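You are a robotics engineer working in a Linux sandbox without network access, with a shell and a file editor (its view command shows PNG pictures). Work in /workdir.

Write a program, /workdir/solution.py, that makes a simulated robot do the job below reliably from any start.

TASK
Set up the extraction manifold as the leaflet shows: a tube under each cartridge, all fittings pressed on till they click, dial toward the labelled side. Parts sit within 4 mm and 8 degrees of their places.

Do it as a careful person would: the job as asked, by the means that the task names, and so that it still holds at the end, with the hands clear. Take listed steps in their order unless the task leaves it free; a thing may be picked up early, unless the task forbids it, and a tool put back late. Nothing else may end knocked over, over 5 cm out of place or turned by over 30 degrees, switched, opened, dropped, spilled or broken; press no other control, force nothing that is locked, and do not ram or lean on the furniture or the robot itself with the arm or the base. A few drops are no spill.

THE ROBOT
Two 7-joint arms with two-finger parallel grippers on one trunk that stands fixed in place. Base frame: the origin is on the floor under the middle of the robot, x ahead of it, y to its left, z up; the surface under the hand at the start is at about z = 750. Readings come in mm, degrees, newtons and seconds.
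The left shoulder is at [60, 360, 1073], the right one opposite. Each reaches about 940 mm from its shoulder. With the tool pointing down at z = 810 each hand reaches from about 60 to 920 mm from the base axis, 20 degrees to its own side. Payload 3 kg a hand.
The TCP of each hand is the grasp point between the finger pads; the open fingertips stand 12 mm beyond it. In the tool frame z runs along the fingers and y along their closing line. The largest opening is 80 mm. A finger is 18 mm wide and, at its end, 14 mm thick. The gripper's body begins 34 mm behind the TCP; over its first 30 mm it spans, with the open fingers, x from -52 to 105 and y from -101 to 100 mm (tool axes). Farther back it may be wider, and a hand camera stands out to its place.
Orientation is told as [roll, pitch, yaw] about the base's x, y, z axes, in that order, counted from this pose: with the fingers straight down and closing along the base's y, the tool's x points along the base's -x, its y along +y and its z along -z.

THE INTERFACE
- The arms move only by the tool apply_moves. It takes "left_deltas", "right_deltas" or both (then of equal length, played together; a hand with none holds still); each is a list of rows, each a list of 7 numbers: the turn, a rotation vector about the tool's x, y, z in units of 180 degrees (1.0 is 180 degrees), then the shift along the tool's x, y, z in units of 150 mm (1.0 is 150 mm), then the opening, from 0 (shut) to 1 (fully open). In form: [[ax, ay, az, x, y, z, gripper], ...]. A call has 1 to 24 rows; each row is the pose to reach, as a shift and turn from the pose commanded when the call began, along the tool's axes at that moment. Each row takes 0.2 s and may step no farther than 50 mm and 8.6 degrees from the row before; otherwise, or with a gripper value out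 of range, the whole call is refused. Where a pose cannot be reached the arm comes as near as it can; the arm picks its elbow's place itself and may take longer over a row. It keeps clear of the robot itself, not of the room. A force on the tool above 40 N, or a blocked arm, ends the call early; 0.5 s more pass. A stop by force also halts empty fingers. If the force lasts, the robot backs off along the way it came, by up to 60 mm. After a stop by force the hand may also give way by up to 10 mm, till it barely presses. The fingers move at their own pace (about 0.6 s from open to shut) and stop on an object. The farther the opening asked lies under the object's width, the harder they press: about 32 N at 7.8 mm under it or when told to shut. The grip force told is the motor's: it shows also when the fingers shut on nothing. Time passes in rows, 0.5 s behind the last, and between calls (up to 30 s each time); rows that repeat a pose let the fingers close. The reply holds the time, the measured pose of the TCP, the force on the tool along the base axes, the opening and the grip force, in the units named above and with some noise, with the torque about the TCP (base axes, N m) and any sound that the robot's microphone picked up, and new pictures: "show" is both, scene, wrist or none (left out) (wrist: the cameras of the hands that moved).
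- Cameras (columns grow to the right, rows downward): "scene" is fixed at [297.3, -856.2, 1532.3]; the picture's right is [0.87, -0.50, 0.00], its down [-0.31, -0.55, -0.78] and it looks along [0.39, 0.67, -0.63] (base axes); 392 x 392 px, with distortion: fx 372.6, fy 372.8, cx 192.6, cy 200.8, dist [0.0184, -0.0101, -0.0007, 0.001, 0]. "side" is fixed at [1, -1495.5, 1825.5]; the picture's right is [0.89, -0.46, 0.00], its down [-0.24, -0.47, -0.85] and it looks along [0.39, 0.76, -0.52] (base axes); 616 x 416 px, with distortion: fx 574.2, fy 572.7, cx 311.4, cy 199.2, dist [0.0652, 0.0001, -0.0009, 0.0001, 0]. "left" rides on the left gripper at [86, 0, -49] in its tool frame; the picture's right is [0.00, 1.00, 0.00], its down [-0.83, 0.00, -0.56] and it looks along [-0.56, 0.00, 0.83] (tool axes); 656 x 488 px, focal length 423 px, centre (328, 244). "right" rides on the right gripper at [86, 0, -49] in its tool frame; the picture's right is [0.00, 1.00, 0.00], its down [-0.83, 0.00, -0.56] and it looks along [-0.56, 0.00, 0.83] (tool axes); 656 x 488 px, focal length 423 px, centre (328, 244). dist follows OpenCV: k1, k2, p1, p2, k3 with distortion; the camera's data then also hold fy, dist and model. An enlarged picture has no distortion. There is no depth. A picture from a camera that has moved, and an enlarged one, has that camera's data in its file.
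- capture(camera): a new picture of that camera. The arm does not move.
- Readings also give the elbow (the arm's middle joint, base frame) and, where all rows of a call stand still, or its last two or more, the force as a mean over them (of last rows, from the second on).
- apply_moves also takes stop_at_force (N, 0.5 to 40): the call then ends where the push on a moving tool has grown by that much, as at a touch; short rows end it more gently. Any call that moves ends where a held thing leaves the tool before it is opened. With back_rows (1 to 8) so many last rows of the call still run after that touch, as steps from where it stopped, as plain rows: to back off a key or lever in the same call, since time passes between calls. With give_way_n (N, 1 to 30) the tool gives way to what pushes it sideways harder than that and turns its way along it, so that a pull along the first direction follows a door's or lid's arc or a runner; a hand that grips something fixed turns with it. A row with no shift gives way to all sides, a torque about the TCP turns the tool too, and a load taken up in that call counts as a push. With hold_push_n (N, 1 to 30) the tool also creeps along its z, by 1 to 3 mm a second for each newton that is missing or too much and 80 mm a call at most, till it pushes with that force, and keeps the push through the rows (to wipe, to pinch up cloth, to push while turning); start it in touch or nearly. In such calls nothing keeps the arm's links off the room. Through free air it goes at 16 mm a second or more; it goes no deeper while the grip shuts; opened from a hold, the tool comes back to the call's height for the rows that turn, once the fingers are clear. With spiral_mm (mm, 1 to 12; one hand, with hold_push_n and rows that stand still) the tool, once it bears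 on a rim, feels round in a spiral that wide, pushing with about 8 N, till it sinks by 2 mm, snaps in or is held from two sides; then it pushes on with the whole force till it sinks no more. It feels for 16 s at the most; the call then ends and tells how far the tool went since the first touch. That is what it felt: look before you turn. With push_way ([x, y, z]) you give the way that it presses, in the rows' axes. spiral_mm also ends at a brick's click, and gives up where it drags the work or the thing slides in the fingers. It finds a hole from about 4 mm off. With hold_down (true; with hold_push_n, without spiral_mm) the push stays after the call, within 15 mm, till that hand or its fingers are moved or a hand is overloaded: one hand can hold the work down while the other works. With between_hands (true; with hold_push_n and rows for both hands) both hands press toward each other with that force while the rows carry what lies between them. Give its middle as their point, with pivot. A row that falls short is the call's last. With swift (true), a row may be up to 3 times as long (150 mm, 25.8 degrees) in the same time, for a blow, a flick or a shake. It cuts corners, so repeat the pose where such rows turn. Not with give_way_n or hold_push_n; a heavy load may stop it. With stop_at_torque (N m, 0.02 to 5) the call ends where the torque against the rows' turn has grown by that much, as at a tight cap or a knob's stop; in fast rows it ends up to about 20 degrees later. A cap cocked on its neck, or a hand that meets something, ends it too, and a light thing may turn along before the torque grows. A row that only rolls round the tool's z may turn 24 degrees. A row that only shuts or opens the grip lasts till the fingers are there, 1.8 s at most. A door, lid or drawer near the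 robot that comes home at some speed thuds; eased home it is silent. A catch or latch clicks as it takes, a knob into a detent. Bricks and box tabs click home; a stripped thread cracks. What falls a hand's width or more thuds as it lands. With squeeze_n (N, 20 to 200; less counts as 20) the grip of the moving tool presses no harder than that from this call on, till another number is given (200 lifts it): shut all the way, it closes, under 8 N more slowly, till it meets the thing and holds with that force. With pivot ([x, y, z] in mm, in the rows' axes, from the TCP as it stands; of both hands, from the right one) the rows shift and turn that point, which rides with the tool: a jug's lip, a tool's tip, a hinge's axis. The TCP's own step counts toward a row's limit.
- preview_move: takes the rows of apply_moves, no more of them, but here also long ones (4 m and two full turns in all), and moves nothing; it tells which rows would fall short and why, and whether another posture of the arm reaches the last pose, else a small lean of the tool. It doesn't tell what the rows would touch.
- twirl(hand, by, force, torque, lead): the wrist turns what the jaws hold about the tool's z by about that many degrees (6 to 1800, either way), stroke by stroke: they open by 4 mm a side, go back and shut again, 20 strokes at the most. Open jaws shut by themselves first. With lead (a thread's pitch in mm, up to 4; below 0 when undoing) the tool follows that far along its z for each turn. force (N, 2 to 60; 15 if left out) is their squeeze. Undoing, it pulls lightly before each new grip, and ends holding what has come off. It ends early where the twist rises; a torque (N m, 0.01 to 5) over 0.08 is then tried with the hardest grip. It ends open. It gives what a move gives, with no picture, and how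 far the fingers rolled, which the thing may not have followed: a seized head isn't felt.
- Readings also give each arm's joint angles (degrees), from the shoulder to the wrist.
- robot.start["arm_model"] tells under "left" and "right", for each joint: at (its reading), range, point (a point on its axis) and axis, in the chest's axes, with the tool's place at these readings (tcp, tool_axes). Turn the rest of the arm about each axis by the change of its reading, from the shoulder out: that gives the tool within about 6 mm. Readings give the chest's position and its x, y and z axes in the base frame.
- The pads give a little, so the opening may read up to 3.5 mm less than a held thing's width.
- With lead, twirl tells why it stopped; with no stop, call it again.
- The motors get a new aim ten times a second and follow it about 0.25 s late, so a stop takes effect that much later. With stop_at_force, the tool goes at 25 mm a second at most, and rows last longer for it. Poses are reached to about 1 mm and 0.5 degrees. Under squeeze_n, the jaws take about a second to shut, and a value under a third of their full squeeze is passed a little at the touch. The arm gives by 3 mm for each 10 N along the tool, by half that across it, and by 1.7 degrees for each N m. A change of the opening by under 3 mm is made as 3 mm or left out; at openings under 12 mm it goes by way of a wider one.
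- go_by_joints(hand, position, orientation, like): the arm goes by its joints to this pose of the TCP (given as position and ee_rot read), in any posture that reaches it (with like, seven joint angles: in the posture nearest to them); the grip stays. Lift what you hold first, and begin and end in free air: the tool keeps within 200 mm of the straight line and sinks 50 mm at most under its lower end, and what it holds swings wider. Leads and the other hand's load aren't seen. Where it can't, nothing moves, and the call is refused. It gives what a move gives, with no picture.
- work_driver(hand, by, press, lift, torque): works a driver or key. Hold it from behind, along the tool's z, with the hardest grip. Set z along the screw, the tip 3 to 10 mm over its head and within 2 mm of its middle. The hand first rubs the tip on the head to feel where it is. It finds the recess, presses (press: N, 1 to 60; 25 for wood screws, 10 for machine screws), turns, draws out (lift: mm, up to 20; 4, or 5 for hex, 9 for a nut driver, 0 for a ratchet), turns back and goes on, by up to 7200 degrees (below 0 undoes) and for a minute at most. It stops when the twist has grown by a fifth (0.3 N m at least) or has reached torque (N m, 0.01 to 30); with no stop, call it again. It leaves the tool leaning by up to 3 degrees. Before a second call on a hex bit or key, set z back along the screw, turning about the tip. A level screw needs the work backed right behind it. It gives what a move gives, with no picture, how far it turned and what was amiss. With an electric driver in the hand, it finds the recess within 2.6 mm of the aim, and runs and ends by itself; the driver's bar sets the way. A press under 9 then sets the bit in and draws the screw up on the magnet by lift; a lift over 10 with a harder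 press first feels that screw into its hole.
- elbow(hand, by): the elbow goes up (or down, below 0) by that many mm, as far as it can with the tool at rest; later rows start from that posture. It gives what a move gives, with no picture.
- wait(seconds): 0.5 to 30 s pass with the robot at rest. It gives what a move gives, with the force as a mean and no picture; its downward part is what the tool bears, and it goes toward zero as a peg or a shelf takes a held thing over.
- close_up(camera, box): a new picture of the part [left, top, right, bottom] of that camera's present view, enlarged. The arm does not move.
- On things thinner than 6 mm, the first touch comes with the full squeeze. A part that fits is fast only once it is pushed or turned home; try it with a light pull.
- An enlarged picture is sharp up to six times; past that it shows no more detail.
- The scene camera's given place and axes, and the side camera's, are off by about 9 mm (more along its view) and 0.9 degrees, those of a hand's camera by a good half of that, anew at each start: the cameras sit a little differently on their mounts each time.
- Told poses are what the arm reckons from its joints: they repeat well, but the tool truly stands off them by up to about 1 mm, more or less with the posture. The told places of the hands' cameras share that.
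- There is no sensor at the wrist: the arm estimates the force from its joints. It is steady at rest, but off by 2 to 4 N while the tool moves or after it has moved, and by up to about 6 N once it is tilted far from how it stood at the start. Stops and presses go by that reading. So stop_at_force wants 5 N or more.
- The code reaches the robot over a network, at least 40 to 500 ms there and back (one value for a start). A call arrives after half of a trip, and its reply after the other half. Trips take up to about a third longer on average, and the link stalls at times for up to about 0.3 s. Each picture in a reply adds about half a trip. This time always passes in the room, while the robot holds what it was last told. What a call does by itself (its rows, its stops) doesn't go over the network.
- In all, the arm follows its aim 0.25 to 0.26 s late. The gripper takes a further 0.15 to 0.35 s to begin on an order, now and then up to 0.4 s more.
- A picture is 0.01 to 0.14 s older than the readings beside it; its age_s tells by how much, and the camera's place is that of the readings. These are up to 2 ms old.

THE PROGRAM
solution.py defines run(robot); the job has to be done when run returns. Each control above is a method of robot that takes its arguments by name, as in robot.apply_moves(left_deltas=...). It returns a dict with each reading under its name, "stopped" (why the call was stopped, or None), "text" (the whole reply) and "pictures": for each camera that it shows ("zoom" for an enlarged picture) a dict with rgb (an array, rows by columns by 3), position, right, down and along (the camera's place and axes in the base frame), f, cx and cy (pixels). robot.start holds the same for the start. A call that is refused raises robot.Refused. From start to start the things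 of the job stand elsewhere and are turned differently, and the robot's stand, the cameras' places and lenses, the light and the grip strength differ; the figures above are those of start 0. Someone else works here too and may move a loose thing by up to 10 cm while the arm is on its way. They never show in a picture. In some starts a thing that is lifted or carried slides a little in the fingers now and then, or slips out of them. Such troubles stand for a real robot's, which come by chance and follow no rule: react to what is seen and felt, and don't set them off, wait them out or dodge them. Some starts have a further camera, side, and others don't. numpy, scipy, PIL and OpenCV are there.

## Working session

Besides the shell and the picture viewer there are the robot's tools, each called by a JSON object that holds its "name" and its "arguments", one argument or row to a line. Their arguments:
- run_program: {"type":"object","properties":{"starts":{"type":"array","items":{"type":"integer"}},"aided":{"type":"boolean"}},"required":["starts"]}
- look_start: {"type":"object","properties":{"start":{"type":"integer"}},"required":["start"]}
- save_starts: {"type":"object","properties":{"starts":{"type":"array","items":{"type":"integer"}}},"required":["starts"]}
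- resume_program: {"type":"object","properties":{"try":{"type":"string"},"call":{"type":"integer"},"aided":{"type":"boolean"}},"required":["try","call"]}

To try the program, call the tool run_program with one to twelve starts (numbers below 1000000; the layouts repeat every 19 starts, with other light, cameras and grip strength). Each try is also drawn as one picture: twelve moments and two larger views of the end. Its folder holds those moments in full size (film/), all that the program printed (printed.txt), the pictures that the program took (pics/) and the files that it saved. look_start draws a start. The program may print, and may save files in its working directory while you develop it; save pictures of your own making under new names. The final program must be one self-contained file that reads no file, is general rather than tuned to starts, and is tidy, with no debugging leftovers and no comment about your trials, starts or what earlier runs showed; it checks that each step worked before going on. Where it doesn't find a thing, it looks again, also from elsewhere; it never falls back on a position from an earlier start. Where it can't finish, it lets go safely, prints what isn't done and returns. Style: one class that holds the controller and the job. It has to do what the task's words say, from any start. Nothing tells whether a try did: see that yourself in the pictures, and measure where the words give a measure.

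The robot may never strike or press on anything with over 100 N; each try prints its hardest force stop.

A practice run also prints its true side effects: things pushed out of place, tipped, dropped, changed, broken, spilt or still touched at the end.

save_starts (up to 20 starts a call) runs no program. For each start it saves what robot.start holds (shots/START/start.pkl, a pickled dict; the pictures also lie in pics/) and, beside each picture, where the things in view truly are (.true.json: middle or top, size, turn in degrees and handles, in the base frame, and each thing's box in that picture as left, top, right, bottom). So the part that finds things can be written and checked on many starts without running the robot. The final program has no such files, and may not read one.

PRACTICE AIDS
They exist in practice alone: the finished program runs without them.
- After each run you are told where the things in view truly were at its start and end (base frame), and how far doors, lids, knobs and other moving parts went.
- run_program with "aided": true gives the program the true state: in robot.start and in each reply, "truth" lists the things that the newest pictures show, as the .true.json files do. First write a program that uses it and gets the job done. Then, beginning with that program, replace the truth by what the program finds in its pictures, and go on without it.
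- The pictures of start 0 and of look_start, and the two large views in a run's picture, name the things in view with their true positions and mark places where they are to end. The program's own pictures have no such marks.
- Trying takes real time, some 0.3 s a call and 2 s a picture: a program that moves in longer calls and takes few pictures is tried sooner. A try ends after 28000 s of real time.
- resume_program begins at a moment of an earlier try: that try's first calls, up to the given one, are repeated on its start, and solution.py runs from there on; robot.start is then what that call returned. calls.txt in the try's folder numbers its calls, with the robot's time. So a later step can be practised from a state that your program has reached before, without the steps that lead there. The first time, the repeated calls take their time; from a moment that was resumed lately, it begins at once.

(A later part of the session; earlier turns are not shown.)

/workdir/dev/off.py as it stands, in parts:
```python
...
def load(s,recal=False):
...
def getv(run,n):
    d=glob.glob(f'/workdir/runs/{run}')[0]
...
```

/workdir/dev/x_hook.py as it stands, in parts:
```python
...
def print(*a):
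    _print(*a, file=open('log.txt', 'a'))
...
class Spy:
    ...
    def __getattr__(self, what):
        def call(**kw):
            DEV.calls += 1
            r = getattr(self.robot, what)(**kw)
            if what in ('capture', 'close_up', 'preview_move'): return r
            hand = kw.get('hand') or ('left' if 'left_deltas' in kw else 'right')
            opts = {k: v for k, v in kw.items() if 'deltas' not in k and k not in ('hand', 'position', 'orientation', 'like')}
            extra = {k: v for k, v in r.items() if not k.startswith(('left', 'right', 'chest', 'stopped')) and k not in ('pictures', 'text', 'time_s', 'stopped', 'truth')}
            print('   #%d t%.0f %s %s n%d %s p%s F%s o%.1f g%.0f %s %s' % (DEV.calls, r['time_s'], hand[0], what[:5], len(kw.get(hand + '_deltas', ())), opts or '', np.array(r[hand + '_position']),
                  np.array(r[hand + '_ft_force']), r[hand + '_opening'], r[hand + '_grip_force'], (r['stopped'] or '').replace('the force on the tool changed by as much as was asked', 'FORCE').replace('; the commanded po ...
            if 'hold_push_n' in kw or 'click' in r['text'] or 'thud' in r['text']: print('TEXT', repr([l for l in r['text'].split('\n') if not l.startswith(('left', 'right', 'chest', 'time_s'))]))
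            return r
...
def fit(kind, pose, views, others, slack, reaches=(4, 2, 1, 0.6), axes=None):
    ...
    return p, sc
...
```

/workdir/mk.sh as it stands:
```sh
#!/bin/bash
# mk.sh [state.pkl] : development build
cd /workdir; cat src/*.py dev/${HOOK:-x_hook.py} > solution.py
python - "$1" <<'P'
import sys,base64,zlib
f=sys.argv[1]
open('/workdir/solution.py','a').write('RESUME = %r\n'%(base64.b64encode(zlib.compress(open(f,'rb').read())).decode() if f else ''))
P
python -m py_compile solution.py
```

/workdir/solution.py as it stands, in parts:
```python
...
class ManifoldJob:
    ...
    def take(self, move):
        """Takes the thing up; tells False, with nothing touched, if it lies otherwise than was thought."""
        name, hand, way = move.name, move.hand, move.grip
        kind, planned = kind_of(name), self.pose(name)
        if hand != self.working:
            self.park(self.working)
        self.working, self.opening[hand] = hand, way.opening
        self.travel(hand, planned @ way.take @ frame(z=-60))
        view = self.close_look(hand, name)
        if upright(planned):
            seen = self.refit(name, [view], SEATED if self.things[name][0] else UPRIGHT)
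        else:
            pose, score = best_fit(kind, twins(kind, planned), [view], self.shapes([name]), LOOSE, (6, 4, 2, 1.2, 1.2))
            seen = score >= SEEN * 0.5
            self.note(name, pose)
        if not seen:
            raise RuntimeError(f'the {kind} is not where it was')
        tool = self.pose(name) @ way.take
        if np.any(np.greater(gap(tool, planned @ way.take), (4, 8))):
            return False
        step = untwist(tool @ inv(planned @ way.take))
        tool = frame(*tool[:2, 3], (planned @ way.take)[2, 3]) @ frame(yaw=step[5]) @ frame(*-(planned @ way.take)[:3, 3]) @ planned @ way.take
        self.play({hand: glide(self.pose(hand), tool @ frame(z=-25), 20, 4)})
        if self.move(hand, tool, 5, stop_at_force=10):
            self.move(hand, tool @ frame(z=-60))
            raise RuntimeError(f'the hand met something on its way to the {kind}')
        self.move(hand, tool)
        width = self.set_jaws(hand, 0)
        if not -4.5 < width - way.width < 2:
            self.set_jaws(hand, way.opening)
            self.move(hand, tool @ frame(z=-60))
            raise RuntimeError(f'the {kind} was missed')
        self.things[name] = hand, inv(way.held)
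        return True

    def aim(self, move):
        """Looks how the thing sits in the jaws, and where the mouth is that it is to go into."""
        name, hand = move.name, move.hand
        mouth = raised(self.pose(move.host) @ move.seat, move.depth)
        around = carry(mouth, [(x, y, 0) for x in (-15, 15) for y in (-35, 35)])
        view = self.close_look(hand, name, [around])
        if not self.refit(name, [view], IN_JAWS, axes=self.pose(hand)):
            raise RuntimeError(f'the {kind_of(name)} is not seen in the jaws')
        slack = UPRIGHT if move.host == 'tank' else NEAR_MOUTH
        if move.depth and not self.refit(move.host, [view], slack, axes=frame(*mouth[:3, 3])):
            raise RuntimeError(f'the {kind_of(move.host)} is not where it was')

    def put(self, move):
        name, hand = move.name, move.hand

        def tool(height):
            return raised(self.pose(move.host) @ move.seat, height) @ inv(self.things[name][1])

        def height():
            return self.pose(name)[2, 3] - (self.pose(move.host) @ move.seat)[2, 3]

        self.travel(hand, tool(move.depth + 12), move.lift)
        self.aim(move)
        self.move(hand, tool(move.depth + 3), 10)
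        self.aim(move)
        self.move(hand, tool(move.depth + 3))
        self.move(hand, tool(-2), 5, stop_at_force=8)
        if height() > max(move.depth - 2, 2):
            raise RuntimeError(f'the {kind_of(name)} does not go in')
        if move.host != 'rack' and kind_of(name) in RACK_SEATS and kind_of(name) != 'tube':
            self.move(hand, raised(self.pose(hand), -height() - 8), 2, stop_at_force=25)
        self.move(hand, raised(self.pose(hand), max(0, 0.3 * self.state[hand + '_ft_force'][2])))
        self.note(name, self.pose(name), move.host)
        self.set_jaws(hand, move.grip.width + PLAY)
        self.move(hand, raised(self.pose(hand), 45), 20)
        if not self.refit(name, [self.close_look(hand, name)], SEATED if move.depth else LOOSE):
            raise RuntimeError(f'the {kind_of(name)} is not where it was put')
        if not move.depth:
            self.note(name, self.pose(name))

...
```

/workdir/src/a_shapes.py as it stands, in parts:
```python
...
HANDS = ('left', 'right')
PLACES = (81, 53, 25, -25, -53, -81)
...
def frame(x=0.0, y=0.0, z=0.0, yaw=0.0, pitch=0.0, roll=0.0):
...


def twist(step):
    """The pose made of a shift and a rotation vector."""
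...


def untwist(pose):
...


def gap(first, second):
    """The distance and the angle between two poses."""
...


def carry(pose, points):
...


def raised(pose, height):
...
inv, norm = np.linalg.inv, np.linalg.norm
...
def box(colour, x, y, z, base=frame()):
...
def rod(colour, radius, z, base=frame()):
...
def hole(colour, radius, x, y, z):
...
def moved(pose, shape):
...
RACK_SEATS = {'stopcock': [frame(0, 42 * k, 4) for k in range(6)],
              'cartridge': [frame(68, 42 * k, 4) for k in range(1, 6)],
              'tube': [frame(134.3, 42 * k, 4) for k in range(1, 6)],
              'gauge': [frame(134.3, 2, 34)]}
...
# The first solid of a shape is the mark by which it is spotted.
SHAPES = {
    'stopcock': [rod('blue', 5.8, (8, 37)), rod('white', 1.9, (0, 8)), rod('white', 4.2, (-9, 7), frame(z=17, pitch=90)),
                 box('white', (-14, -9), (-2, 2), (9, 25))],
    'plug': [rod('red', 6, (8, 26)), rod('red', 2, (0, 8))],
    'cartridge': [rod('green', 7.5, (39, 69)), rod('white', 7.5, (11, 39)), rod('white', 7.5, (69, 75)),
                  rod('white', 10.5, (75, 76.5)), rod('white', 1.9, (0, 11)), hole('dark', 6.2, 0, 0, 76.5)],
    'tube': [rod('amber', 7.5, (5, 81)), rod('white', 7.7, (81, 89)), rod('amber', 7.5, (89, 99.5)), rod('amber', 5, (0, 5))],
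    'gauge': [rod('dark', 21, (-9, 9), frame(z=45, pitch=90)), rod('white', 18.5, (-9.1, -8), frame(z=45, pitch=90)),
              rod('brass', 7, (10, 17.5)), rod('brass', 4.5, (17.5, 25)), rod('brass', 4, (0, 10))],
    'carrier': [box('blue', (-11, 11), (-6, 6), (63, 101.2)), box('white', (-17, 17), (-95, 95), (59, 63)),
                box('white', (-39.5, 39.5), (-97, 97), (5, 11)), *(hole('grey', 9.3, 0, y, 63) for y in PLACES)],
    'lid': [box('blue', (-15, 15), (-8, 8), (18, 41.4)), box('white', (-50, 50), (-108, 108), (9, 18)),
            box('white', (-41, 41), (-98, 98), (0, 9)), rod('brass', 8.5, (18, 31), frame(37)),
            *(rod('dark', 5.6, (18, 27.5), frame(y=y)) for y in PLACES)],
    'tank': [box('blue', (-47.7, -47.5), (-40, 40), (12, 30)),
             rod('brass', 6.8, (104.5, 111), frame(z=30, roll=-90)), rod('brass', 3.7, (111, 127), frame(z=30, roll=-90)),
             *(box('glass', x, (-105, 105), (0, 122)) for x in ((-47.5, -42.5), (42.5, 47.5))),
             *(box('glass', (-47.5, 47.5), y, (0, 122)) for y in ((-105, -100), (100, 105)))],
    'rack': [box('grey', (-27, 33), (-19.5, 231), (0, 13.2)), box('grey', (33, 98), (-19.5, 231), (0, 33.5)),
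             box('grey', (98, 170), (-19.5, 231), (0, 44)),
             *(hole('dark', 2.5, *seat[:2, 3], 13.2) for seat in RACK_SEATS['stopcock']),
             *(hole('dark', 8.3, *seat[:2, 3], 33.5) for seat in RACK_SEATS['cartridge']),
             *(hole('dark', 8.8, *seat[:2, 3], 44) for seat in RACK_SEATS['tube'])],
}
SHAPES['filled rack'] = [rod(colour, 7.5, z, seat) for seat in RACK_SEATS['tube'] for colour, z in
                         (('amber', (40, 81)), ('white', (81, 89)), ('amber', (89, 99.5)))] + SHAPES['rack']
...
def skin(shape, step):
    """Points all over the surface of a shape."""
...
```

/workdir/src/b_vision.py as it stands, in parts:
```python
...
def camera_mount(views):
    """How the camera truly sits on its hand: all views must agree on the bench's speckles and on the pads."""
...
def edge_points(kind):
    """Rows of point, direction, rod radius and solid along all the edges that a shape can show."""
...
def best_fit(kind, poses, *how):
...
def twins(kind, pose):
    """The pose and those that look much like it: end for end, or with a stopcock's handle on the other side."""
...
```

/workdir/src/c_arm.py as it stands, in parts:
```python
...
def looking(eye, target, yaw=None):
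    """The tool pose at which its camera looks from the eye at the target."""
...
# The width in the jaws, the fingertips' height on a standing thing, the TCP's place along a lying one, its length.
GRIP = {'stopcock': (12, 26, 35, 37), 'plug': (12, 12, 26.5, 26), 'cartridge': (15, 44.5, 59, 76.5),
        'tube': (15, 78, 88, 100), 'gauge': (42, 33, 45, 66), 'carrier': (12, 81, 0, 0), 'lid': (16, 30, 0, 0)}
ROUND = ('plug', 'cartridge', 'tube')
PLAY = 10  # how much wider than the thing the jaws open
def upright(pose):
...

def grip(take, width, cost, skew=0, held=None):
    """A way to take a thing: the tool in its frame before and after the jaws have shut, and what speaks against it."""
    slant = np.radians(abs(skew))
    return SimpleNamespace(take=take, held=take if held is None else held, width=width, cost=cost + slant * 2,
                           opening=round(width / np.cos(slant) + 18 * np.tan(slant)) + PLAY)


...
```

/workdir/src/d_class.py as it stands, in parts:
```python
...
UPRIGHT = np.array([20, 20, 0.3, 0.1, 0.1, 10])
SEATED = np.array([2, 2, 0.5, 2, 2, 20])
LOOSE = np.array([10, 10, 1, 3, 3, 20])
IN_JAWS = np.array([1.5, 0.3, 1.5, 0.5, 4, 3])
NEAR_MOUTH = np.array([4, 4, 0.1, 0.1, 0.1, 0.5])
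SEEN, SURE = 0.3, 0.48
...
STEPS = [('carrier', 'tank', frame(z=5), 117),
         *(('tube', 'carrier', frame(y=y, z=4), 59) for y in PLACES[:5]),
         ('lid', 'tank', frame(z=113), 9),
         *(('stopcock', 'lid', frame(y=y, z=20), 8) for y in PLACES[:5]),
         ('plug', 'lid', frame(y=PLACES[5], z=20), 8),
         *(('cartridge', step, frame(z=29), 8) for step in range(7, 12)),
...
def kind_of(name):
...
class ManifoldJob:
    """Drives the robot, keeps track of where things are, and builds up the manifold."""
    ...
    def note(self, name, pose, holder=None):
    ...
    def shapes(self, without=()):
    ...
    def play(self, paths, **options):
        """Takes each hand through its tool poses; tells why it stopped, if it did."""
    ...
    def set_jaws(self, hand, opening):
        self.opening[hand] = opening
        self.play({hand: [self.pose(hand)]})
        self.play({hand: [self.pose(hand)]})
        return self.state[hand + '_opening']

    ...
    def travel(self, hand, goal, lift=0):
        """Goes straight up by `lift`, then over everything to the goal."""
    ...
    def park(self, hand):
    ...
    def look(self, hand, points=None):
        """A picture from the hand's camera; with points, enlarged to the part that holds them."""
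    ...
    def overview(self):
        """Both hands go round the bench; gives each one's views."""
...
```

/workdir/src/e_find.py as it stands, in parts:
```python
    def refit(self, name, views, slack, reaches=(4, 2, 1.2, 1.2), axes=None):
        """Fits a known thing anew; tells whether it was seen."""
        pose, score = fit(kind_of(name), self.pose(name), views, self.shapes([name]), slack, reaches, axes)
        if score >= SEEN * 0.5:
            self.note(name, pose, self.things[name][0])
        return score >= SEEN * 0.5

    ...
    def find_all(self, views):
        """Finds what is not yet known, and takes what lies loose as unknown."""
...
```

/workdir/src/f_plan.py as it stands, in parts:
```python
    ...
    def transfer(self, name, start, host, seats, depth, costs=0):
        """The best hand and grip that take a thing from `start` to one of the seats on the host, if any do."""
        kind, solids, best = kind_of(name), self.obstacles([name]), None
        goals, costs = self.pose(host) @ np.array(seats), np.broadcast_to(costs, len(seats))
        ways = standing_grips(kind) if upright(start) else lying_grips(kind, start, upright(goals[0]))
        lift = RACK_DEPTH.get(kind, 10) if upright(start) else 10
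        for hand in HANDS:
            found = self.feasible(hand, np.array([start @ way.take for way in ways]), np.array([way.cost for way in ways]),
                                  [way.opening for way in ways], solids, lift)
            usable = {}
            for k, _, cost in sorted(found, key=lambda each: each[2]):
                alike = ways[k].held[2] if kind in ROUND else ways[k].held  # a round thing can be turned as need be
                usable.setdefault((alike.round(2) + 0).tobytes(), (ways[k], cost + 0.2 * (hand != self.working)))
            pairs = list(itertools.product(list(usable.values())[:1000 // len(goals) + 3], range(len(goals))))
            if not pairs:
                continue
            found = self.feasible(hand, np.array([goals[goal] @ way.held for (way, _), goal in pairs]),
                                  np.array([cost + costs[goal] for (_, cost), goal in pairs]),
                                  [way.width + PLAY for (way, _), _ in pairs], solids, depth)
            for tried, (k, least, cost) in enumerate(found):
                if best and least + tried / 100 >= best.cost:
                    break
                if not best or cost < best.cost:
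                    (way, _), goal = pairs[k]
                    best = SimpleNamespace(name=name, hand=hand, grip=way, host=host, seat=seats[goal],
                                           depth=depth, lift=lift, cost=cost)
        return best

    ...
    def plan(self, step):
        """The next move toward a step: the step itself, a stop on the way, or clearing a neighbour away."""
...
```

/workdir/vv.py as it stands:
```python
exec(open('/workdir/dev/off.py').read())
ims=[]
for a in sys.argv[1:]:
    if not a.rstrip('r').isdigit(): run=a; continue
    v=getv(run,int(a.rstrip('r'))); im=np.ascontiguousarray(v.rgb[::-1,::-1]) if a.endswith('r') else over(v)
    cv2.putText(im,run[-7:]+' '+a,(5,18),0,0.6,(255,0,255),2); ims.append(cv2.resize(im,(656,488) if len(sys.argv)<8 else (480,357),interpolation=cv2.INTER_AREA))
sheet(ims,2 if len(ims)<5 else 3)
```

```bash
cd /workdir && export OMP_NUM_THREADS=1 OPENBLAS_NUM_THREADS=1 && python - <<'E'
p='/workdir/src/a_shapes.py'; s=open(p).read()
a=s.index("SHAPES = {"); b=s.index("SHAPES['filled rack']")
s=s[:a]+'''SHAPES = {
    'stopcock': [rod('blue', 5.8, (8, 36.8)), rod('white', 1.9, (0.3, 8)), rod('white', 4.2, (-9, 7), frame(z=17, pitch=90)),
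                 box('white', (-14, -9.2), (-1.7, 1.7), (9.2, 24.8))],
    'plug': [rod('red', 6, (8, 25.6)), rod('red', 1.9, (0.3, 8))],
    'cartridge': [rod('green', 7.7, (39, 69)), rod('white', 7.7, (11, 39)), rod('white', 7.7, (69, 75)),
                  rod('white', 10.5, (75, 76.5)), rod('white', 1.9, (0.3, 11)), hole('dark', 6.5, 0, 0, 76.5)],
    'tube': [rod('amber', 7.75, (5, 81)), rod('white', 7.9, (81, 89.2)), rod('amber', 7.75, (89.2, 99.3)), rod('amber', 5, (0, 5))],
    'gauge': [rod('dark', 20.9, (-8.8, 8.8), frame(z=45, pitch=90)), rod('white', 18.9, (-9, -8), frame(z=45, pitch=90)),
              rod('brass', 7, (10, 17.5)), rod('brass', 4.5, (17.5, 25)), rod('brass', 4, (0, 10))],
    'carrier': [box('blue', (-11.2, 11.2), (-6.3, 6.3), (64, 101.2)), box('white', (-17, 17), (-94.7, 94.7), (58.5, 63.2)),
                box('white', (-39.5, 39.5), (-96.7, 96.7), (5, 11.2)), *(hole('grey', 9.1, 0, y, 63.2) for y in PLACES)],
    'lid': [box('blue', (-15.2, 15.2), (-8.2, 8.2), (19, 41)), box('white', (-50, 50), (-107.4, 107.4), (9.8, 17.3)),
            box('white', (-41, 41), (-98, 98), (0, 9.8)), rod('brass', 8.8, (18, 30.5), frame(37)),
            *(rod('dark', 5.9, (18.2, 27.4), frame(y=y)) for y in PLACES)],
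    'tank': [box('blue', (-47.6, -47.5), (-40, 40), (11.6, 30.4)),
             rod('brass', 6.7, (104.9, 111), frame(z=30, roll=-90)), rod('brass', 3.7, (111, 126.6), frame(z=30, roll=-90)),
             *(box('glass', x, (-105, 105), (0, 122)) for x in ((-47.5, -42.5), (42.5, 47.5))),
             *(box('glass', (-47.5, 47.5), y, (0, 122)) for y in ((-105, -100), (100, 105)))],
    'rack': [box('grey', (-27, 33), (-19.5, 231), (0, 13)), box('grey', (33, 98), (-19.5, 231), (0, 33.5)),
             box('grey', (98, 170), (-19.5, 231), (0, 44)),
             *(hole('dark', 2.4, *seat[:2, 3], 13) for seat in RACK_SEATS['stopcock']),
             *(hole('dark', 9, *seat[:2, 3], 33.5) for seat in RACK_SEATS['cartridge']),
             *(hole('dark', 9, *seat[:2, 3], 44) for seat in RACK_SEATS['tube'])],
}
'''+s[b:]
s=s.replace("rod(colour, 7.5, z, seat)","rod(colour, 7.75, z, seat)")
open(p,'w').write(s)
E
cat > t33.py <<'E'
exec(open('/workdir/dev/off.py').read())
R=(4,2,1.2,1.2)
knob=lambda w,x=11.2: box('blue', (-x, x), (-w, w), (64, 101.2))
top=lambda z: box('white', (-17, 17), (-94.7, 94.7), (z, 63.2))
base=lambda z: box('white', (-39.5, 39.5), (-96.7, 96.7), (z, 11.2))
holes=[hole('grey', 9.1, 0, y, 63.2) for y in PLACES]
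var={'now':[knob(6.3),top(58.5),base(5),*holes],'thin':[knob(6.3),top(62),base(10),*holes],'thin nohole':[knob(6.3),top(62),base(10)],'thin base':[knob(6.3),top(58.5),base(10)],'full':[knob(6.3),top(58.5),base(0.5)],'wide':[knob(6.8,10.5),top(58.5),base(10)],'wide+h':[knob(6.8,10.5),top(58.5),base(10),*holes]}
D=[]
for s,hov,inh in ((4,20,(27,29)),(5,18,(25,27))):
    out,th=pickle.load(open(f'runs/013_start{s}/cal.pkl','rb'))
    D.append(([getv(f'013_start{s}',n) for m,n in out if m=='carrier'],getv(f'012_start{s}',hov),[getv(f'012_start{s}',n) for n in inh]))
for k,sh in var.items():
    SHAPES['carrier']=sh; edge_points.cache_clear(); o=k.ljust(12)
    for V,hv,IH in D:
        f=V[0].fits[0]; p,sc=fit('carrier',f['pose'],V,f['others'],UPRIGHT,R)
        q,s2=fit('carrier',p,[hv],f['others'],UPRIGHT,R)
        o+=' | %s %.2f hov %s %.2f'%(p[:2,3].round(1),sc,(q-p)[:2,3].round(1),s2)
        for v in IH[:1]:
            f=v.fits[0]; q,s2=fit('carrier',f['before'],[v],f['others'],IN_JAWS,R,f['axes']); o+=' in %s %.1f %.2f'%((q-f['before'])[:3,3].round(1),untwist(q@inv(f['before']))[4],s2)
    print(o)
E
timeout 500 python t33.py; sed -n 8,13p runs/012_start4/log.txt;  grep -n "#2[345]" runs/012_start4/log.txt
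```

```text
now          | [ 467.5 -525.3] 0.48 hov [-1.  -0.6] 0.56 in [-1.6 -0.7  2.2] 1.0 0.63 | [ 524.3 -394.6] 0.51 hov [-0.9 -0.5] 0.60 in [-0.7 -0.6  1.3] 0.4 0.62
thin         | [ 467.5 -525.4] 0.48 hov [-1.1 -0.4] 0.54 in [ 1.7 -0.6  1.8] -2.0 0.64 | [ 524.4 -394.6] 0.52 hov [-1.  -0.5] 0.57 in [ 2.4 -0.6  1. ] -2.3 0.62
thin nohole  | [ 467.4 -526. ] 0.58 hov [0.1 0.1] 0.70 in [ 0.9 -1.   3.1] -1.2 0.70 | [ 524.5 -394.9] 0.60 hov [-0.  -0.3] 0.72 in [ 1.6 -0.5  2.6] -1.8 0.68
thin base    | [ 467.5 -526.1] 0.57 hov [0.  0.2] 0.71 in [ 1.1 -0.9  2.9] -1.6 0.68 | [ 524.5 -394.9] 0.57 hov [-0.1 -0.3] 0.67 in [ 1.8 -0.4  2.2] -1.8 0.70
full         | [ 467.4 -526. ] 0.59 hov [-0.1  0.2] 0.66 in [ 0.2 -1.   2.5] -0.7 0.70 | [ 524.4 -394.9] 0.62 hov [-0.1 -0.2] 0.73 in [ 0.8 -0.5  2. ] -1.0 0.65
wide         | [ 467.5 -525.9] 0.47 hov [0.2 0.2] 0.78 in [ 1.5 -1.1 -0.2] 0.1 0.77 | [ 524.4 -394.7] 0.47 hov [ 0.2 -0.5] 0.80 in [ 2.3 -0.9 -1.3] 0.0 0.73
wide+h       | [ 467.4 -525.8] 0.44 hov [0. 0.] 0.59 in [1.9 0.4 0.1] -0.5 0.56 | [ 524.4 -394.3] 0.44 hov [-0.1 -0.7] 0.62 in [ 2.5  0.1 -0.6] -0.7 0.61
   #17 t39 r apply n2 {'swift': True} p[ 477.  -279.6  950.1] F[-0.3  0.3 -2.5] o21.8 g0  
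   #18 t41 r go_by n0  p[ 467.4 -525.3  906.9] F[-0.5 -0.2 -0.5] o21.8 g0  
   #19 t42 r apply n1  p[ 467.3 -525.3  906.8] F[-0.3 -0.4 -0.2] o21.8 g0  
  fit v20 carrier 0.47 d[-0.4 -0.9  0.3] r[ 0.   0.  -0.1]
   #21 t44 r apply n3  p[ 466.1 -526.2  872.3] F[-0.5  0.  -0.6] o21.8 g0  
   #22 t47 r apply n8 {'stop_at_force': 10} p[ 467.  -526.   847.4] F[-0.1 -0.7 -0.4] o21.8 g0  
14:   #23 t48 r apply n1  p[ 467.1 -525.9  846.5] F[ 0.4 -0.4 -0.8] o21.8 g0  
15:   #24 t49 r apply n1  p[ 467.  -525.9  846.4] F[ 0.5 -0.5 -0.7] o13.8 g31  
16:   #25 t50 r apply n1  p[ 467.  -525.9  846.4] F[ 0.3 -0.4 -0.7] o13.8 g31  
```

```bash
cd /workdir && python - <<'E'
p='/workdir/src/a_shapes.py'; s=open(p).read()
a=s.index("    'carrier': [box"); b=s.index("    'lid': [box")
s=s[:a]+'''    'carrier': [box('blue', (-10.5, 10.5), (-6.7, 6.7), (64, 101.2)), box('white', (-17, 17), (-94.7, 94.7), (58.5, 63.2)),
                box('white', (-39.5, 39.5), (-96.7, 96.7), (10, 11.2)), box('glass', (-39.5, 39.5), (-97, 97), (0, 10))],
'''+s[b:]
open(p,'w').write(s)
p='/workdir/src/c_arm.py'; s=open(p).read()
s=s.replace("'carrier': (12, 81, 0, 0)","'carrier': (14, 78, 0, 0)").replace("'tube': (15, 78","'tube': (16, 78").replace("'cartridge': (15, 44.5","'cartridge': (15.5, 44.5")
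s=s.replace("grip(take, width, cost, skew=0, held=None)","grip(take, width, cost, skew=0, held=None)")
open(p,'w').write(s)
p='/workdir/src/f_plan.py'; s=open(p).read()
s=s.replace("[way.width + PLAY for","[round(way.width) + PLAY for")
open(p,'w').write(s)
p='/workdir/src/d_class.py'; s=open(p).read()
s=s.replace("""        self.play({hand: [self.pose(hand)]})
        self.play({hand: [self.pose(hand)]})
""","""        self.play({hand: [self.pose(hand)]})
""")
s=s.replace("IN_JAWS = np.array([1.5, 0.3, 1.5, 0.5, 4, 3])","IN_JAWS = np.array([0.5, 0.3, 0.5, 0.5, 3, 3])")
open(p,'w').write(s)
p='/workdir/src/e_find.py'; s=open(p).read()
s=s.replace("SEEN * 0.5","SEEN")
open(p,'w').write(s)
E
cat > src/g_work.py <<'E'

    # ---- handling

    def close_look(self, hand, name, more=()):
        return self.look(hand, np.vstack([skin(moved(self.pose(name), SHAPES[kind_of(name)]), 50), *more]))

    def check_tank(self, hand):
        """Only the label and the barb tell where the glass is, and they show best from the front."""
        self.travel(hand, self.pose('tank') @ looking((-190, 70, 190), (-47, 45, 20), 0))
        if not self.refit('tank', [self.close_look(hand, 'tank')], UPRIGHT):
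            raise RuntimeError('the tank is not where it was')

    def take(self, move):
        """Takes the thing up; tells False, with nothing touched, if it lies otherwise than was thought."""
        name, hand, way = move.name, move.hand, move.grip
        kind, start = kind_of(name), self.pose(name)
        if hand != self.working:
            self.park(self.working)
        self.working, self.opening[hand] = hand, way.opening
        if move.host == 'tank':
            self.check_tank(hand)
        planned = start @ way.take
        self.travel(hand, planned @ frame(z=-60))
        view = self.close_look(hand, name)
        if upright(start):
            seen = self.refit(name, [view], SEATED if self.things[name][0] else UPRIGHT)
        else:
            pose, score = best_fit(kind, twins(kind, start), [view], self.shapes([name]), LYING_FLAT, (6, 4, 2, 1.2, 1.2))
            seen = score >= SEEN
            self.note(name, pose)
        if not seen:
            raise RuntimeError(f'the {kind} is not where it was')
        tool = self.pose(name) @ way.take
        if np.any(np.greater(gap(tool, planned), (4, 8))):
            return False
        tool = frame(*tool[:2, 3], planned[2, 3], untwist(tool @ inv(planned))[5]) @ frame(*-planned[:3, 3]) @ planned
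        self.move(hand, tool @ frame(z=-25), 20)
        if self.move(hand, tool, 8, stop_at_force=10):
            self.move(hand, tool @ frame(z=-60))
            raise RuntimeError(f'the hand met something on its way to the {kind}')
        off = untwist(inv(self.pose(hand)) @ self.pose(name) @ way.take)
        width = self.set_jaws(hand, 0)
        if not -4.5 < width - way.width < 2:
            self.set_jaws(hand, way.opening)
            self.move(hand, tool @ frame(z=-60))
            raise RuntimeError(f'the {kind} was missed')
        self.things[name] = hand, twist(off * [1, 0, 1, 0, 1, 0]) @ inv(way.held)
        return True

    def aim(self, move):
        """Looks how the thing sits in the jaws, and where the mouth is that it is to go into."""
        name, hand = move.name, move.hand
        mouth = raised(self.pose(move.host) @ move.seat, move.depth)
        around = carry(mouth, [(x, y, 0) for x in (-15, 15) for y in (-35, 35)])
        view = self.close_look(hand, name, [around])
        if not self.refit(name, [view], IN_JAWS, axes=self.pose(hand)):
            raise RuntimeError(f'the {kind_of(name)} is not seen in the jaws')
        if move.depth and move.host not in ('tank', 'carrier'):
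            if not self.refit(move.host, [view], NEAR_MOUTH, axes=frame(*mouth[:3, 3])):
                raise RuntimeError(f'the {kind_of(move.host)} is not where it was')

    def put(self, move):
        name, hand = move.name, move.hand

        def tool(height):
            return raised(self.pose(move.host) @ move.seat, height) @ inv(self.things[name][1])

        def height():
            return self.pose(name)[2, 3] - (self.pose(move.host) @ move.seat)[2, 3]

        self.travel(hand, tool(move.depth + 12), move.lift)
        self.aim(move)
        self.move(hand, tool(move.depth + 3), 10)
        self.aim(move)
        self.move(hand, tool(-2), 8, stop_at_force=8)
        print('  height', round(height(), 1))
        if height() > max(move.depth - 3, 2.5):
            self.play({hand: [self.pose(hand)] * 4}, hold_push_n=8, spiral_mm=4, push_way=(-self.pose(hand)[2, :3]).tolist())
            print('  height', round(height(), 1))
            if height() > 2:
                self.move(hand, raised(self.pose(hand), -height() - 2), 8, stop_at_force=8)
            print('  height', round(height(), 1))
        if height() > max(move.depth - 3, 2.5):
            raise RuntimeError(f'the {kind_of(name)} does not go in')
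        if move.host != 'rack' and kind_of(name) in RACK_SEATS and kind_of(name) != 'tube':
            self.move(hand, raised(self.pose(hand), -height() - 10), 2, stop_at_force=28)
            print('  height', round(height(), 1))
        self.move(hand, raised(self.pose(hand), max(0, 0.3 * self.state[hand + '_ft_force'][2])))
        self.note(name, self.pose(move.host) @ move.seat, move.host)
        self.set_jaws(hand, move.grip.width + PLAY)
        self.move(hand, raised(self.pose(hand), 45), 20)
        if not self.refit(name, [self.close_look(hand, name)], SEATED if move.depth else LOOSE):
            raise RuntimeError(f'the {kind_of(name)} is not where it was put')
        if not move.depth:
            self.note(name, self.pose(name))

    def survey(self):
        views = self.overview()
        for hand in HANDS:
            self.mount[hand] = camera_mount(views[hand])
        self.find_all([view for pair in zip(*views.values()) for view in pair])
        self.park('left')

    def build(self):
        while len(self.placed) < len(STEPS):
            kind, host, seat, depth = STEPS[len(self.placed)]
            host = self.placed[host] if isinstance(host, int) else host
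            move = self.plan((kind, host, seat, depth))
            if self.take(move):
                self.put(move)
                if move.host == host:
                    self.placed.append(move.name)


def run(robot):
    job = ManifoldJob(robot)
    job.survey()
    job.build()
E
sed -i 's/^IN_JAWS = /LYING_FLAT = np.array([10, 10, 0.1, 1, 1, 20])\nIN_JAWS = /' src/d_class.py; ./mk.sh
```

```text
(no output)
```

{"name": "run_program", "arguments": {
  "starts": [4,5,7]
}}

```text
start 4: the program ran to its end; ended at 152 s after 67 calls; force stops 0; side effects: spe stopper is still touched; picture: runs/014_start4/film.png
truly, at the start (base frame, mm): glass manifold tank middle [566.0, -205.0, 811.0], turned -90.0 degrees; white tube carrier middle [467.0, -526.0, 805.0], turned -93.0 degrees; white manifold lid middle [582.0, -532.0, 775.0], turned -93.0 degrees; amber test tube middle [596.0, 194.0, 804.0], turned -90.0 degrees; amber test tube middle [596.0, 152.0, 804.0], turned -90.0 degrees; amber test tube middle [596.0, 110.0, 804.0], turned -90.0 degrees; amber test tube middle [596.0, 68.0, 804.0], turned -90.0 degrees; amber test tube middle [596.0, 26.0, 804.0], turned -90.0 degrees; blue stopcock middle [385.0, 25.0, 755.0], turned 14.0 degrees; green sorbent cartridge middle [369.0, 78.0, 759.0], turned 30.0 degrees; blue stopcock middle [379.0, 143.0, 755.0], turned -44.0 degrees; green sorbent cartridge middle [443.0, 236.0, 759.0], turned -153.0 degrees; blue stopcock middle [418.0, -73.0, 755.0], turned 18.0 degrees; green sorbent cartridge middle [530.0, 110.0, 792.0], turned -90.0 degrees; blue stopcock middle [481.0, -91.0, 755.0], turned 164.0 degrees; green sorbent cartridge middle [530.0, 68.0, 792.0], turned -90.0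 degrees
truly, at the end (base frame, mm): glass manifold tank middle [566.0, -205.0, 811.0], turned -90.0 degrees; white tube carrier middle [565.0, -217.0, 809.0], turned -90.0 degrees; white manifold lid middle [582.0, -532.0, 775.0], turned -93.0 degrees; amber test tube middle [596.0, 194.0, 804.0], turned -90.0 degrees; amber test tube middle [596.0, 152.0, 804.0], turned -90.0 degrees; amber test tube middle [596.0, 110.0, 804.0], turned -90.0 degrees; amber test tube middle [596.0, 68.0, 804.0], turned -90.0 degrees; amber test tube middle [596.0, 26.0, 804.0], turned -90.0 degrees; blue stopcock middle [385.0, 25.0, 755.0], turned 14.0 degrees; green sorbent cartridge middle [529.0, 151.0, 792.0], turned 120.0 degrees; blue stopcock middle [379.0, 143.0, 755.0], turned -44.0 degrees; green sorbent cartridge middle [443.0, 236.0, 759.0], turned -153.0 degrees; blue stopcock middle [418.0, -73.0, 755.0], turned 18.0 degrees; green sorbent cartridge middle [530.0, 110.0, 792.0], turned -90.0 degrees; blue stopcock middle [481.0, -91.0, 755.0], turned 164.0 degrees; green sorbent cartridge middle [530.0, 68.0, 792.0], turned -90.0 degrees
FAILED step 1 RuntimeError('the plug does not go in')

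start 5: the program ran to its end; ended at 31 s after 16 calls; force stops 0; side effects: none; picture: runs/014_start5/film.png
truly, at the start (base frame, mm): glass manifold tank middle [617.0, -87.0, 811.0], turned -94.0 degrees; white tube carrier middle [525.0, -395.0, 805.0], turned -95.0 degrees; white manifold lid middle [639.0, -404.0, 775.0], turned -95.0 degrees; amber test tube middle [646.0, 294.0, 804.0], turned -90.0 degrees; amber test tube middle [646.0, 252.0, 804.0], turned -90.0 degrees; amber test tube middle [646.0, 210.0, 804.0], turned -90.0 degrees; amber test tube middle [646.0, 168.0, 804.0], turned -90.0 degrees; amber test tube middle [646.0, 126.0, 804.0], turned -90.0 degrees; blue stopcock middle [446.0, 257.0, 755.0], turned 95.0 degrees; green sorbent cartridge middle [607.0, 350.0, 759.0], turned -165.0 degrees; blue stopcock middle [395.0, 185.0, 755.0], turned 167.0 degrees; green sorbent cartridge middle [442.0, 87.0, 759.0], turned -49.0 degrees; blue stopcock middle [445.0, -15.0, 755.0], turned 14.0 degrees; green sorbent cartridge middle [580.0, 210.0, 792.0], turned -90.0 degrees; blue stopcock middle [465.0, 129.0, 755.0], turned -17.0 degrees; green sorbent cartridge middle [580.0, 168.0, 792.0], turned -90.0 degrees
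truly, at the end (base frame, mm): glass manifold tank middle [617.0, -87.0, 811.0], turned -94.0 degrees; white tube carrier middle [525.0, -395.0, 805.0], turned -95.0 degrees; white manifold lid middle [639.0, -404.0, 775.0], turned -95.0 degrees; amber test tube middle [646.0, 294.0, 804.0], turned -90.0 degrees; amber test tube middle [646.0, 252.0, 804.0], turned -90.0 degrees; amber test tube middle [646.0, 210.0, 804.0], turned -90.0 degrees; amber test tube middle [646.0, 168.0, 804.0], turned -90.0 degrees; amber test tube middle [646.0, 126.0, 804.0], turned -90.0 degrees; blue stopcock middle [446.0, 257.0, 755.0], turned 95.0 degrees; green sorbent cartridge middle [607.0, 350.0, 759.0], turned -165.0 degrees; blue stopcock middle [395.0, 185.0, 755.0], turned 167.0 degrees; green sorbent cartridge middle [442.0, 87.0, 759.0], turned -49.0 degrees; blue stopcock middle [445.0, -15.0, 755.0], turned 14.0 degrees; green sorbent cartridge middle [580.0, 210.0, 792.0], turned -90.0 degrees; blue stopcock middle [465.0, 129.0, 755.0], turned -17.0 degrees; green sorbent cartridge middle [580.0, 168.0, 792.0], turned -90.0 degrees
FAILED step 0 RuntimeError('no carrier is to be seen')

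start 7: the program ran to its end; ended at 154 s after 84 calls; force stops 0; side effects: none; picture: runs/014_start7/film.png
truly, at the start (base frame, mm): glass manifold tank middle [720.0, -273.0, 811.0], turned -90.0 degrees; white tube carrier middle [635.0, -558.0, 805.0], turned -88.0 degrees; white manifold lid middle [750.0, -554.0, 775.0], turned -88.0 degrees; amber test tube middle [746.0, 144.0, 804.0], turned -90.0 degrees; amber test tube middle [746.0, 102.0, 804.0], turned -90.0 degrees; amber test tube middle [746.0, 60.0, 804.0], turned -90.0 degrees; amber test tube middle [746.0, 18.0, 804.0], turned -90.0 degrees; amber test tube middle [746.0, -24.0, 804.0], turned -90.0 degrees; blue stopcock middle [673.0, 233.0, 755.0], turned 140.0 degrees; green sorbent cartridge middle [553.0, -26.0, 763.0], turned -172.0 degrees; blue stopcock middle [529.0, 159.0, 755.0], turned -148.0 degrees; green sorbent cartridge middle [550.0, 225.0, 759.0], turned -41.0 degrees; blue stopcock middle [596.0, -266.0, 755.0], turned 101.0 degrees; green sorbent cartridge middle [680.0, 60.0, 792.0], turned -90.0 degrees; blue stopcock middle [613.0, -208.0, 755.0], turned 36.0 degrees; green sorbent cartridge middle [680.0, 18.0, 792.0], turned -90.0 degrees
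truly, at the end (base frame, mm): glass manifold tank middle [720.0, -273.0, 811.0], turned -90.0 degrees; white tube carrier middle [720.0, -283.0, 809.0], turned -90.0 degrees; white manifold lid middle [750.0, -554.0, 775.0], turned -88.0 degrees; amber test tube middle [746.0, 144.0, 804.0], turned -90.0 degrees; amber test tube middle [746.0, 102.0, 804.0], turned -90.0 degrees; amber test tube middle [746.0, 60.0, 804.0], turned -90.0 degrees; amber test tube middle [746.0, 18.0, 804.0], turned -90.0 degrees; amber test tube middle [746.0, -24.0, 804.0], turned -90.0 degrees; blue stopcock middle [613.0, -63.0, 774.0], turned 167.0 degrees; green sorbent cartridge middle [552.0, -24.0, 763.0], turned 120.0 degrees; blue stopcock middle [529.0, 159.0, 755.0], turned -148.0 degrees; green sorbent cartridge middle [532.0, -172.0, 759.0], turned 177.0 degrees; blue stopcock middle [596.0, -266.0, 755.0], turned 101.0 degrees; green sorbent cartridge middle [680.0, 60.0, 792.0], turned -90.0 degrees; blue stopcock middle [613.0, -208.0, 755.0], turned 36.0 degrees; green sorbent cartridge middle [680.0, 18.0, 792.0], turned -90.0 degrees
FAILED step 1 RuntimeError('no tube can be reached')
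```

```bash
cd /workdir && tail -n +8 runs/014_start4/log.txt | cut -c1-260; grep -A0 -E "MOVE|fit" runs/014_start7/log.txt | cut -c1-150
```

```text
   #17 t40 r apply n2 {'swift': True} p[ 478.1 -279.1  952. ] F[-0.1 -1.1 -2.3] o23.7 g0  
   #18 t42 r go_by n0  p[ 467.2 -145.6  900.2] F[ 1.2 -1.  -1.8] o23.7 g0  
   #19 t43 r apply n1  p[ 466.6 -145.9  899.4] F[ 1.1 -0.5 -1.8] o23.7 g0  
  fit v20 tank 0.74 d[0.1 0.  0. ] r[ 0.  -0.   0.1]
   #21 t46 r apply n11 {'swift': True} p[ 467.9 -525.9  903.2] F[ 0.2 -0.1 -0.9] o23.7 g0  
  fit v22 carrier 0.80 d[ 0.6 -0.1  0. ] r[-0.  0. -0.]
   #23 t48 r apply n3  p[ 468.2 -524.9  869.4] F[ 0.5  0.5 -0.8] o23.7 g0  
   #24 t50 r apply n5 {'stop_at_force': 10} p[ 467.9 -525.8  844.2] F[ 0.8  0.3 -0.3] o23.7 g0  
   #25 t52 r apply n1  p[ 467.9 -525.8  844.2] F[0.7 0.4 0. ] o13.8 g32  
   #26 t56 r apply n15 {'swift': True} p[ 564.6 -214.9  973.3] F[-0.2  0.6 -3. ] o13.8 g31  
  fit v27 carrier 0.76 d[ 0.9 -0.3 -0.4] r[-0.2 -0.7 -0.1]
   #28 t58 r apply n2  p[ 566.8 -215.5  965.6] F[-0.5  1.  -3. ] o13.8 g31  
  fit v29 carrier 0.78 d[-0.  -0.3 -0.3] r[ 0.  -0.  -0.1]
   #30 t65 r apply n23 {'stop_at_force': 8} p[ 567.4 -216.2  848.4] F[-1.  -0.1 -0.6] o13.8 g31 stopped in row 23 (right hand): FORCE; the commanded pose now lies on the row's line, as far along as the tool got 
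  height 2.8
   #31 t66 r apply n1  p[ 567.4 -216.2  848.4] F[-0.8 -0.2 -0.7] o13.8 g31  
   #32 t67 r apply n1  p[ 566.4 -215.9  848.7] F[-0.1 -0.9 -1.1] o24.0 g0  
   #33 t69 r apply n4  p[ 566.6 -216.1  893.7] F[ 0.3 -0.8 -1.5] o24.0 g0  
  fit v34 carrier 0.71 d[-6.2 -0.8  1.3] r[-0.1  5.1  0.1]
MOVE call 34 t69 step 1: cartridge 5 left -150/45>-60/-44 to rack [ 68. 168.   4.] cost 7.4
   #35 t76 r apply n12 {'swift': True} p[ 330.  -519.4 1100.4] F[ 0.2  0.1 -1.5] o24.0 g0  
   #36 t78 l apply n2 {'swift': True} p[ 329.9  480.  1100.5] F[ 0.8 -0.4  0.4] o25.9 g0  
   #37 t82 l go_by n0  p[314.5  44.9 810.1] F[-0.1  1.2  1.4] o25.9 g0  
   #38 t82 l apply n1  p[315.6  45.5 812. ] F[-0.6  1.1  0.7] o25.9 g0  
  fit v39 cartridge 0.85 d[-0.3  0.3 -1.3] r[-0.7  1.2 -0.3]
  fit v39 cartridge 0.83 d[-0.6  0.9  3. ] r[-1.7  2.9 -0.3]
   #40 t84 l apply n3  p[336.3  58.7 785.7] F[-0.4  0.6  1.2] o25.9 g0  
   #41 t86 l apply n5 {'stop_at_force': 10} p[350.9  67.6 768.2] F[0.3 1.4 1.3] o25.9 g0  
   #42 t88 l apply n1  p[351.   67.8 768.1] F[0.3 1.6 1.3] o14.1 g31  
   #43 t90 l apply n6 {'swift': True} p[351.1  68.3 903. ] F[-0.2  1.1 -0.3] o14.1 g31  
   #44 t95 l go_by n0  p[525.8 158.8 903.1] F[ 1.  -1.2 -0.4] o14.1 g32  
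   #45 t96 l apply n2  p[525.  159.6 855.4] F[-0.8 -0.2 -0.5] o14.1 g31  
  fit v46 cartridge 0.83 d[ 0.2 -0.2  0. ] r[-0.3 -0.4 -0.3]
  fit v46 rack 0.57 d[ 1.  -0.9  0.1] r[-0.   0.   0.6]
   #47 t98 l apply n2  p[525.  159.1 845.5] F[-0.8 -1.1 -0.5] o14.1 g32  
  fit v48 cartridge 0.80 d[-0.9  0.3  0.3] r[ 0.6  0.4 -0.4]
  fit v48 rack 0.43 d[ 0.7 -1.3  0.1] r[-0.   0.   0.2]
   #49 t101 l apply n7 {'stop_at_force': 8} p[525.2 158.6 813.4] F[-0.7 -0.2 -0.1] o14.1 g32 stopped in row 7 (left hand): FORCE; the commanded pose now lies on the row's line, as far along as the tool got 
  height 0.4
   #50 t102 l apply n1  p[525.2 158.6 813.4] F[-0.9 -0.3  0.3] o14.1 g31  
   #51 t104 l apply n1  p[525.2 158.2 813.5] F[-0.6 -1.3 -0.4] o25.3 g0  
   #52 t106 l apply n4  p[524.9 158.3 858. ] F[ 0.2  0.1 -1.5] o25.3 g0  
  fit v53 cartridge 0.86 d[ 0.7 -0.3  0. ] r[-0.6 -0.3  0.1]
MOVE call 53 t106 step 1: plug 1 left 120/52>-14/-38 to rack [0. 0. 4.] cost 5.8
   #54 t116 l apply n22 {'swift': True} p[514.5 335.6 802.7] F[-0.1 -1.2 -1.8] o22.1 g0  
  fit v55 plug 0.81 d[ 0.7  0.3 -0.2] r[0.5 0.3 0.6]
  fit v55 plug 0.58 d[ 0.4  0.1 -0. ] r[-0.  -0.   0.7]
   #56 t118 l apply n3  p[527.5 311.8 780.7] F[-0.3 -0.1 -1.4] o22.1 g0  
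   #57 t120 l apply n5 {'stop_at_force': 10} p[539.3 295.3 765.1] F[-0.7  0.  -1.4] o22.1 g0  
   #58 t121 l apply n1  p[539.3 295.5 765.3] F[-0.8  0.2 -1.3] o10.9 g31  
   #59 t123 l apply n7 {'swift': True} p[538.3 295.5 950.4] F[-0.3 -1.2 -2.4] o10.9 g31  
   #60 t128 l go_by n0  p[454.6 -16.3 950.1] F[-0.3  1.5 -0.6] o10.9 g31  
   #61 t129 l apply n5  p[454.1 -15.7 801.5] F[ 0.7 -0.2 -0.1] o10.9 g31  
  fit v62 plug 0.78 d[-0.7  0.7 -0.5] r[0.6 1.5 0.2]
  fit v62 rack 0.32 d[4.  1.3 0. ] r[-0. -0.  0.]
   #63 t131 l apply n2  p[458.9 -15.  793.2] F[ 0.2 -0.1  0.7] o10.9 g31  
  fit v64 plug 0.84 d[-0.2 -0.5 -0.3] r[-0.5  0.   0.2]
  fit v64 rack 0.30 d[ 8.7 -2.6  0.1] r[ 0.  -0.  -0.1]
   #65 t133 l apply n4 {'stop_at_force': 8} p[461.6 -15.7 790.3] F[ 0.4 -0.1  2.2] o10.9 g31 stopped in row 3 (left hand): FORCE; the commanded pose now lies on the row's line, as far along as the tool got 
  height 9.3
   #66 t150 l apply n4 {'hold_push_n': 8, 'spiral_mm': 4, 'push_way': [0.6347305132022676, 0.001348673825106908, 0.7727323965571129]} p[462.1 -16.7 789.9] F[1.8 1.2 9.4] o10.9 g31  {'the left tool went since the first touch': [0.5, -0.9, 0.0]}
TEXT ['the left tool went since the first touch: [0.5, -0.9, 0.0]']
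  height 8.9
   #67 t152 l apply n3 {'stop_at_force': 8} p[461.9 -17.  789.9] F[-0.6 -0.3  2.8] o10.9 g31 stopped in row 3 (left hand): FORCE; the commanded pose now lies on the row's line, as far along as the tool got 
  height 8.9
FAILED step 1 RuntimeError('the plug does not go in') 
MOVE call 16 t32 step 0: carrier right 2/0>0/-0 to tank [0. 0. 5.] cost 0.1
--
  fit v20 tank 0.76 d[-0.  -0.2 -0.1] r[ 0.  -0.  -0.1]
--
  fit v22 carrier 0.82 d[ 0.3 -0.6  0.1] r[ 0.   0.  -0.1]
--
  fit v27 carrier 0.81 d[ 0.4 -0.2 -1.2] r[-0.  -0.4 -0.1]
--
  fit v29 carrier 0.75 d[0.4 0.3 0.3] r[0. 0. 0.]
--
  fit v34 carrier 0.78 d[-5.9  0.2  1.2] r[-0.1  5.2 -0. ]
MOVE call 34 t63 step 1: stopcock 4 left 50/50>1/-40 to rack [0. 0. 4.] cost 4.8
--
  fit v39 stopcock 0.79 d[ 1.  -0.5 -0.1] r[-0.  -0.5 -0.3]
  fit v39 stopcock 0.65 d[ 0.9 -0.5 -0.1] r[ 0.3 -0.3 -0.4]
  fit v39 stopcock 0.61 d[ 1.  -0.8  0.9] r[ 1.8 -1.4 -0.3]
  fit v39 stopcock 0.62 d[ 1.1 -0.8  0.8] r[ 1.5 -1.5 -0.3]
--
  fit v46 stopcock 0.81 d[-0.3  0.1 -1.3] r[-0.3  1.2  0.8]
  fit v46 rack 0.48 d[2.9 0.4 0. ] r[-0.  0. -0.]
--
  fit v48 stopcock 0.76 d[ 0.  -0.1  0.1] r[ 0.3  0.3 -0.7]
  fit v48 rack 0.43 d[ 2.9 -0.7  0.1] r[ 0.  -0.   0.1]
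--
  fit v54 stopcock 0.84 d[-4.1 -0.1  1.9] r[-0.1 -0.7 -0.1]
MOVE call 54 t103 step 1: plug 1 left -63/-0>-92/1 to rack [-80.7  73.2   6. ] cost 1.0
--
  fit v58 plug 0.85 d[ 0.3 -0.5 -1. ] r[2.8 1.5 0.2]
  fit v58 plug 0.66 d[ 0.2 -0.6  0.3] r[1.1 0.6 0.3]
--
  fit v63 plug 0.66 d[ 0.1  0.5 -0.5] r[ 1.1 -0.   0.4]
--
  fit v65 plug 0.67 d[ 0. -0. -0.] r[ 1.3 -0.1 -0.1]
--
  fit v70 plug 0.84 d[-4.1  1.4  0.2] r[ 5.1 -0.2 -0.4]
MOVE call 70 t129 step 1: cartridge 4 left -41/0>-101/-1 to rack [ -90.8 -142.9    7.2] cost 0.8
--
  fit v72 cartridge 0.80 d[ 0.4 -0.  -0. ] r[-0.  -0.   0.2]
  fit v72 cartridge 0.76 d[ 0.2 -0.4  5.5] r[3.9 4.4 0.2]
--
  fit v77 cartridge 0.81 d[ 0.2 -0.2  0.1] r[-0.7  0.1  0.1]
--
  fit v79 cartridge 0.80 d[-0.5 -0.1  0.4] r[-0.   0.1 -0.1]
--
  fit v84 cartridge 0.84 d[-2.1 -0.1 -0.7] r[ 0.5 -0.1  0.4]
```

```bash
cd /workdir && python vv.py 014_start4 46 62 64 014_start7 46 54 34
```

```text
(no output)
```

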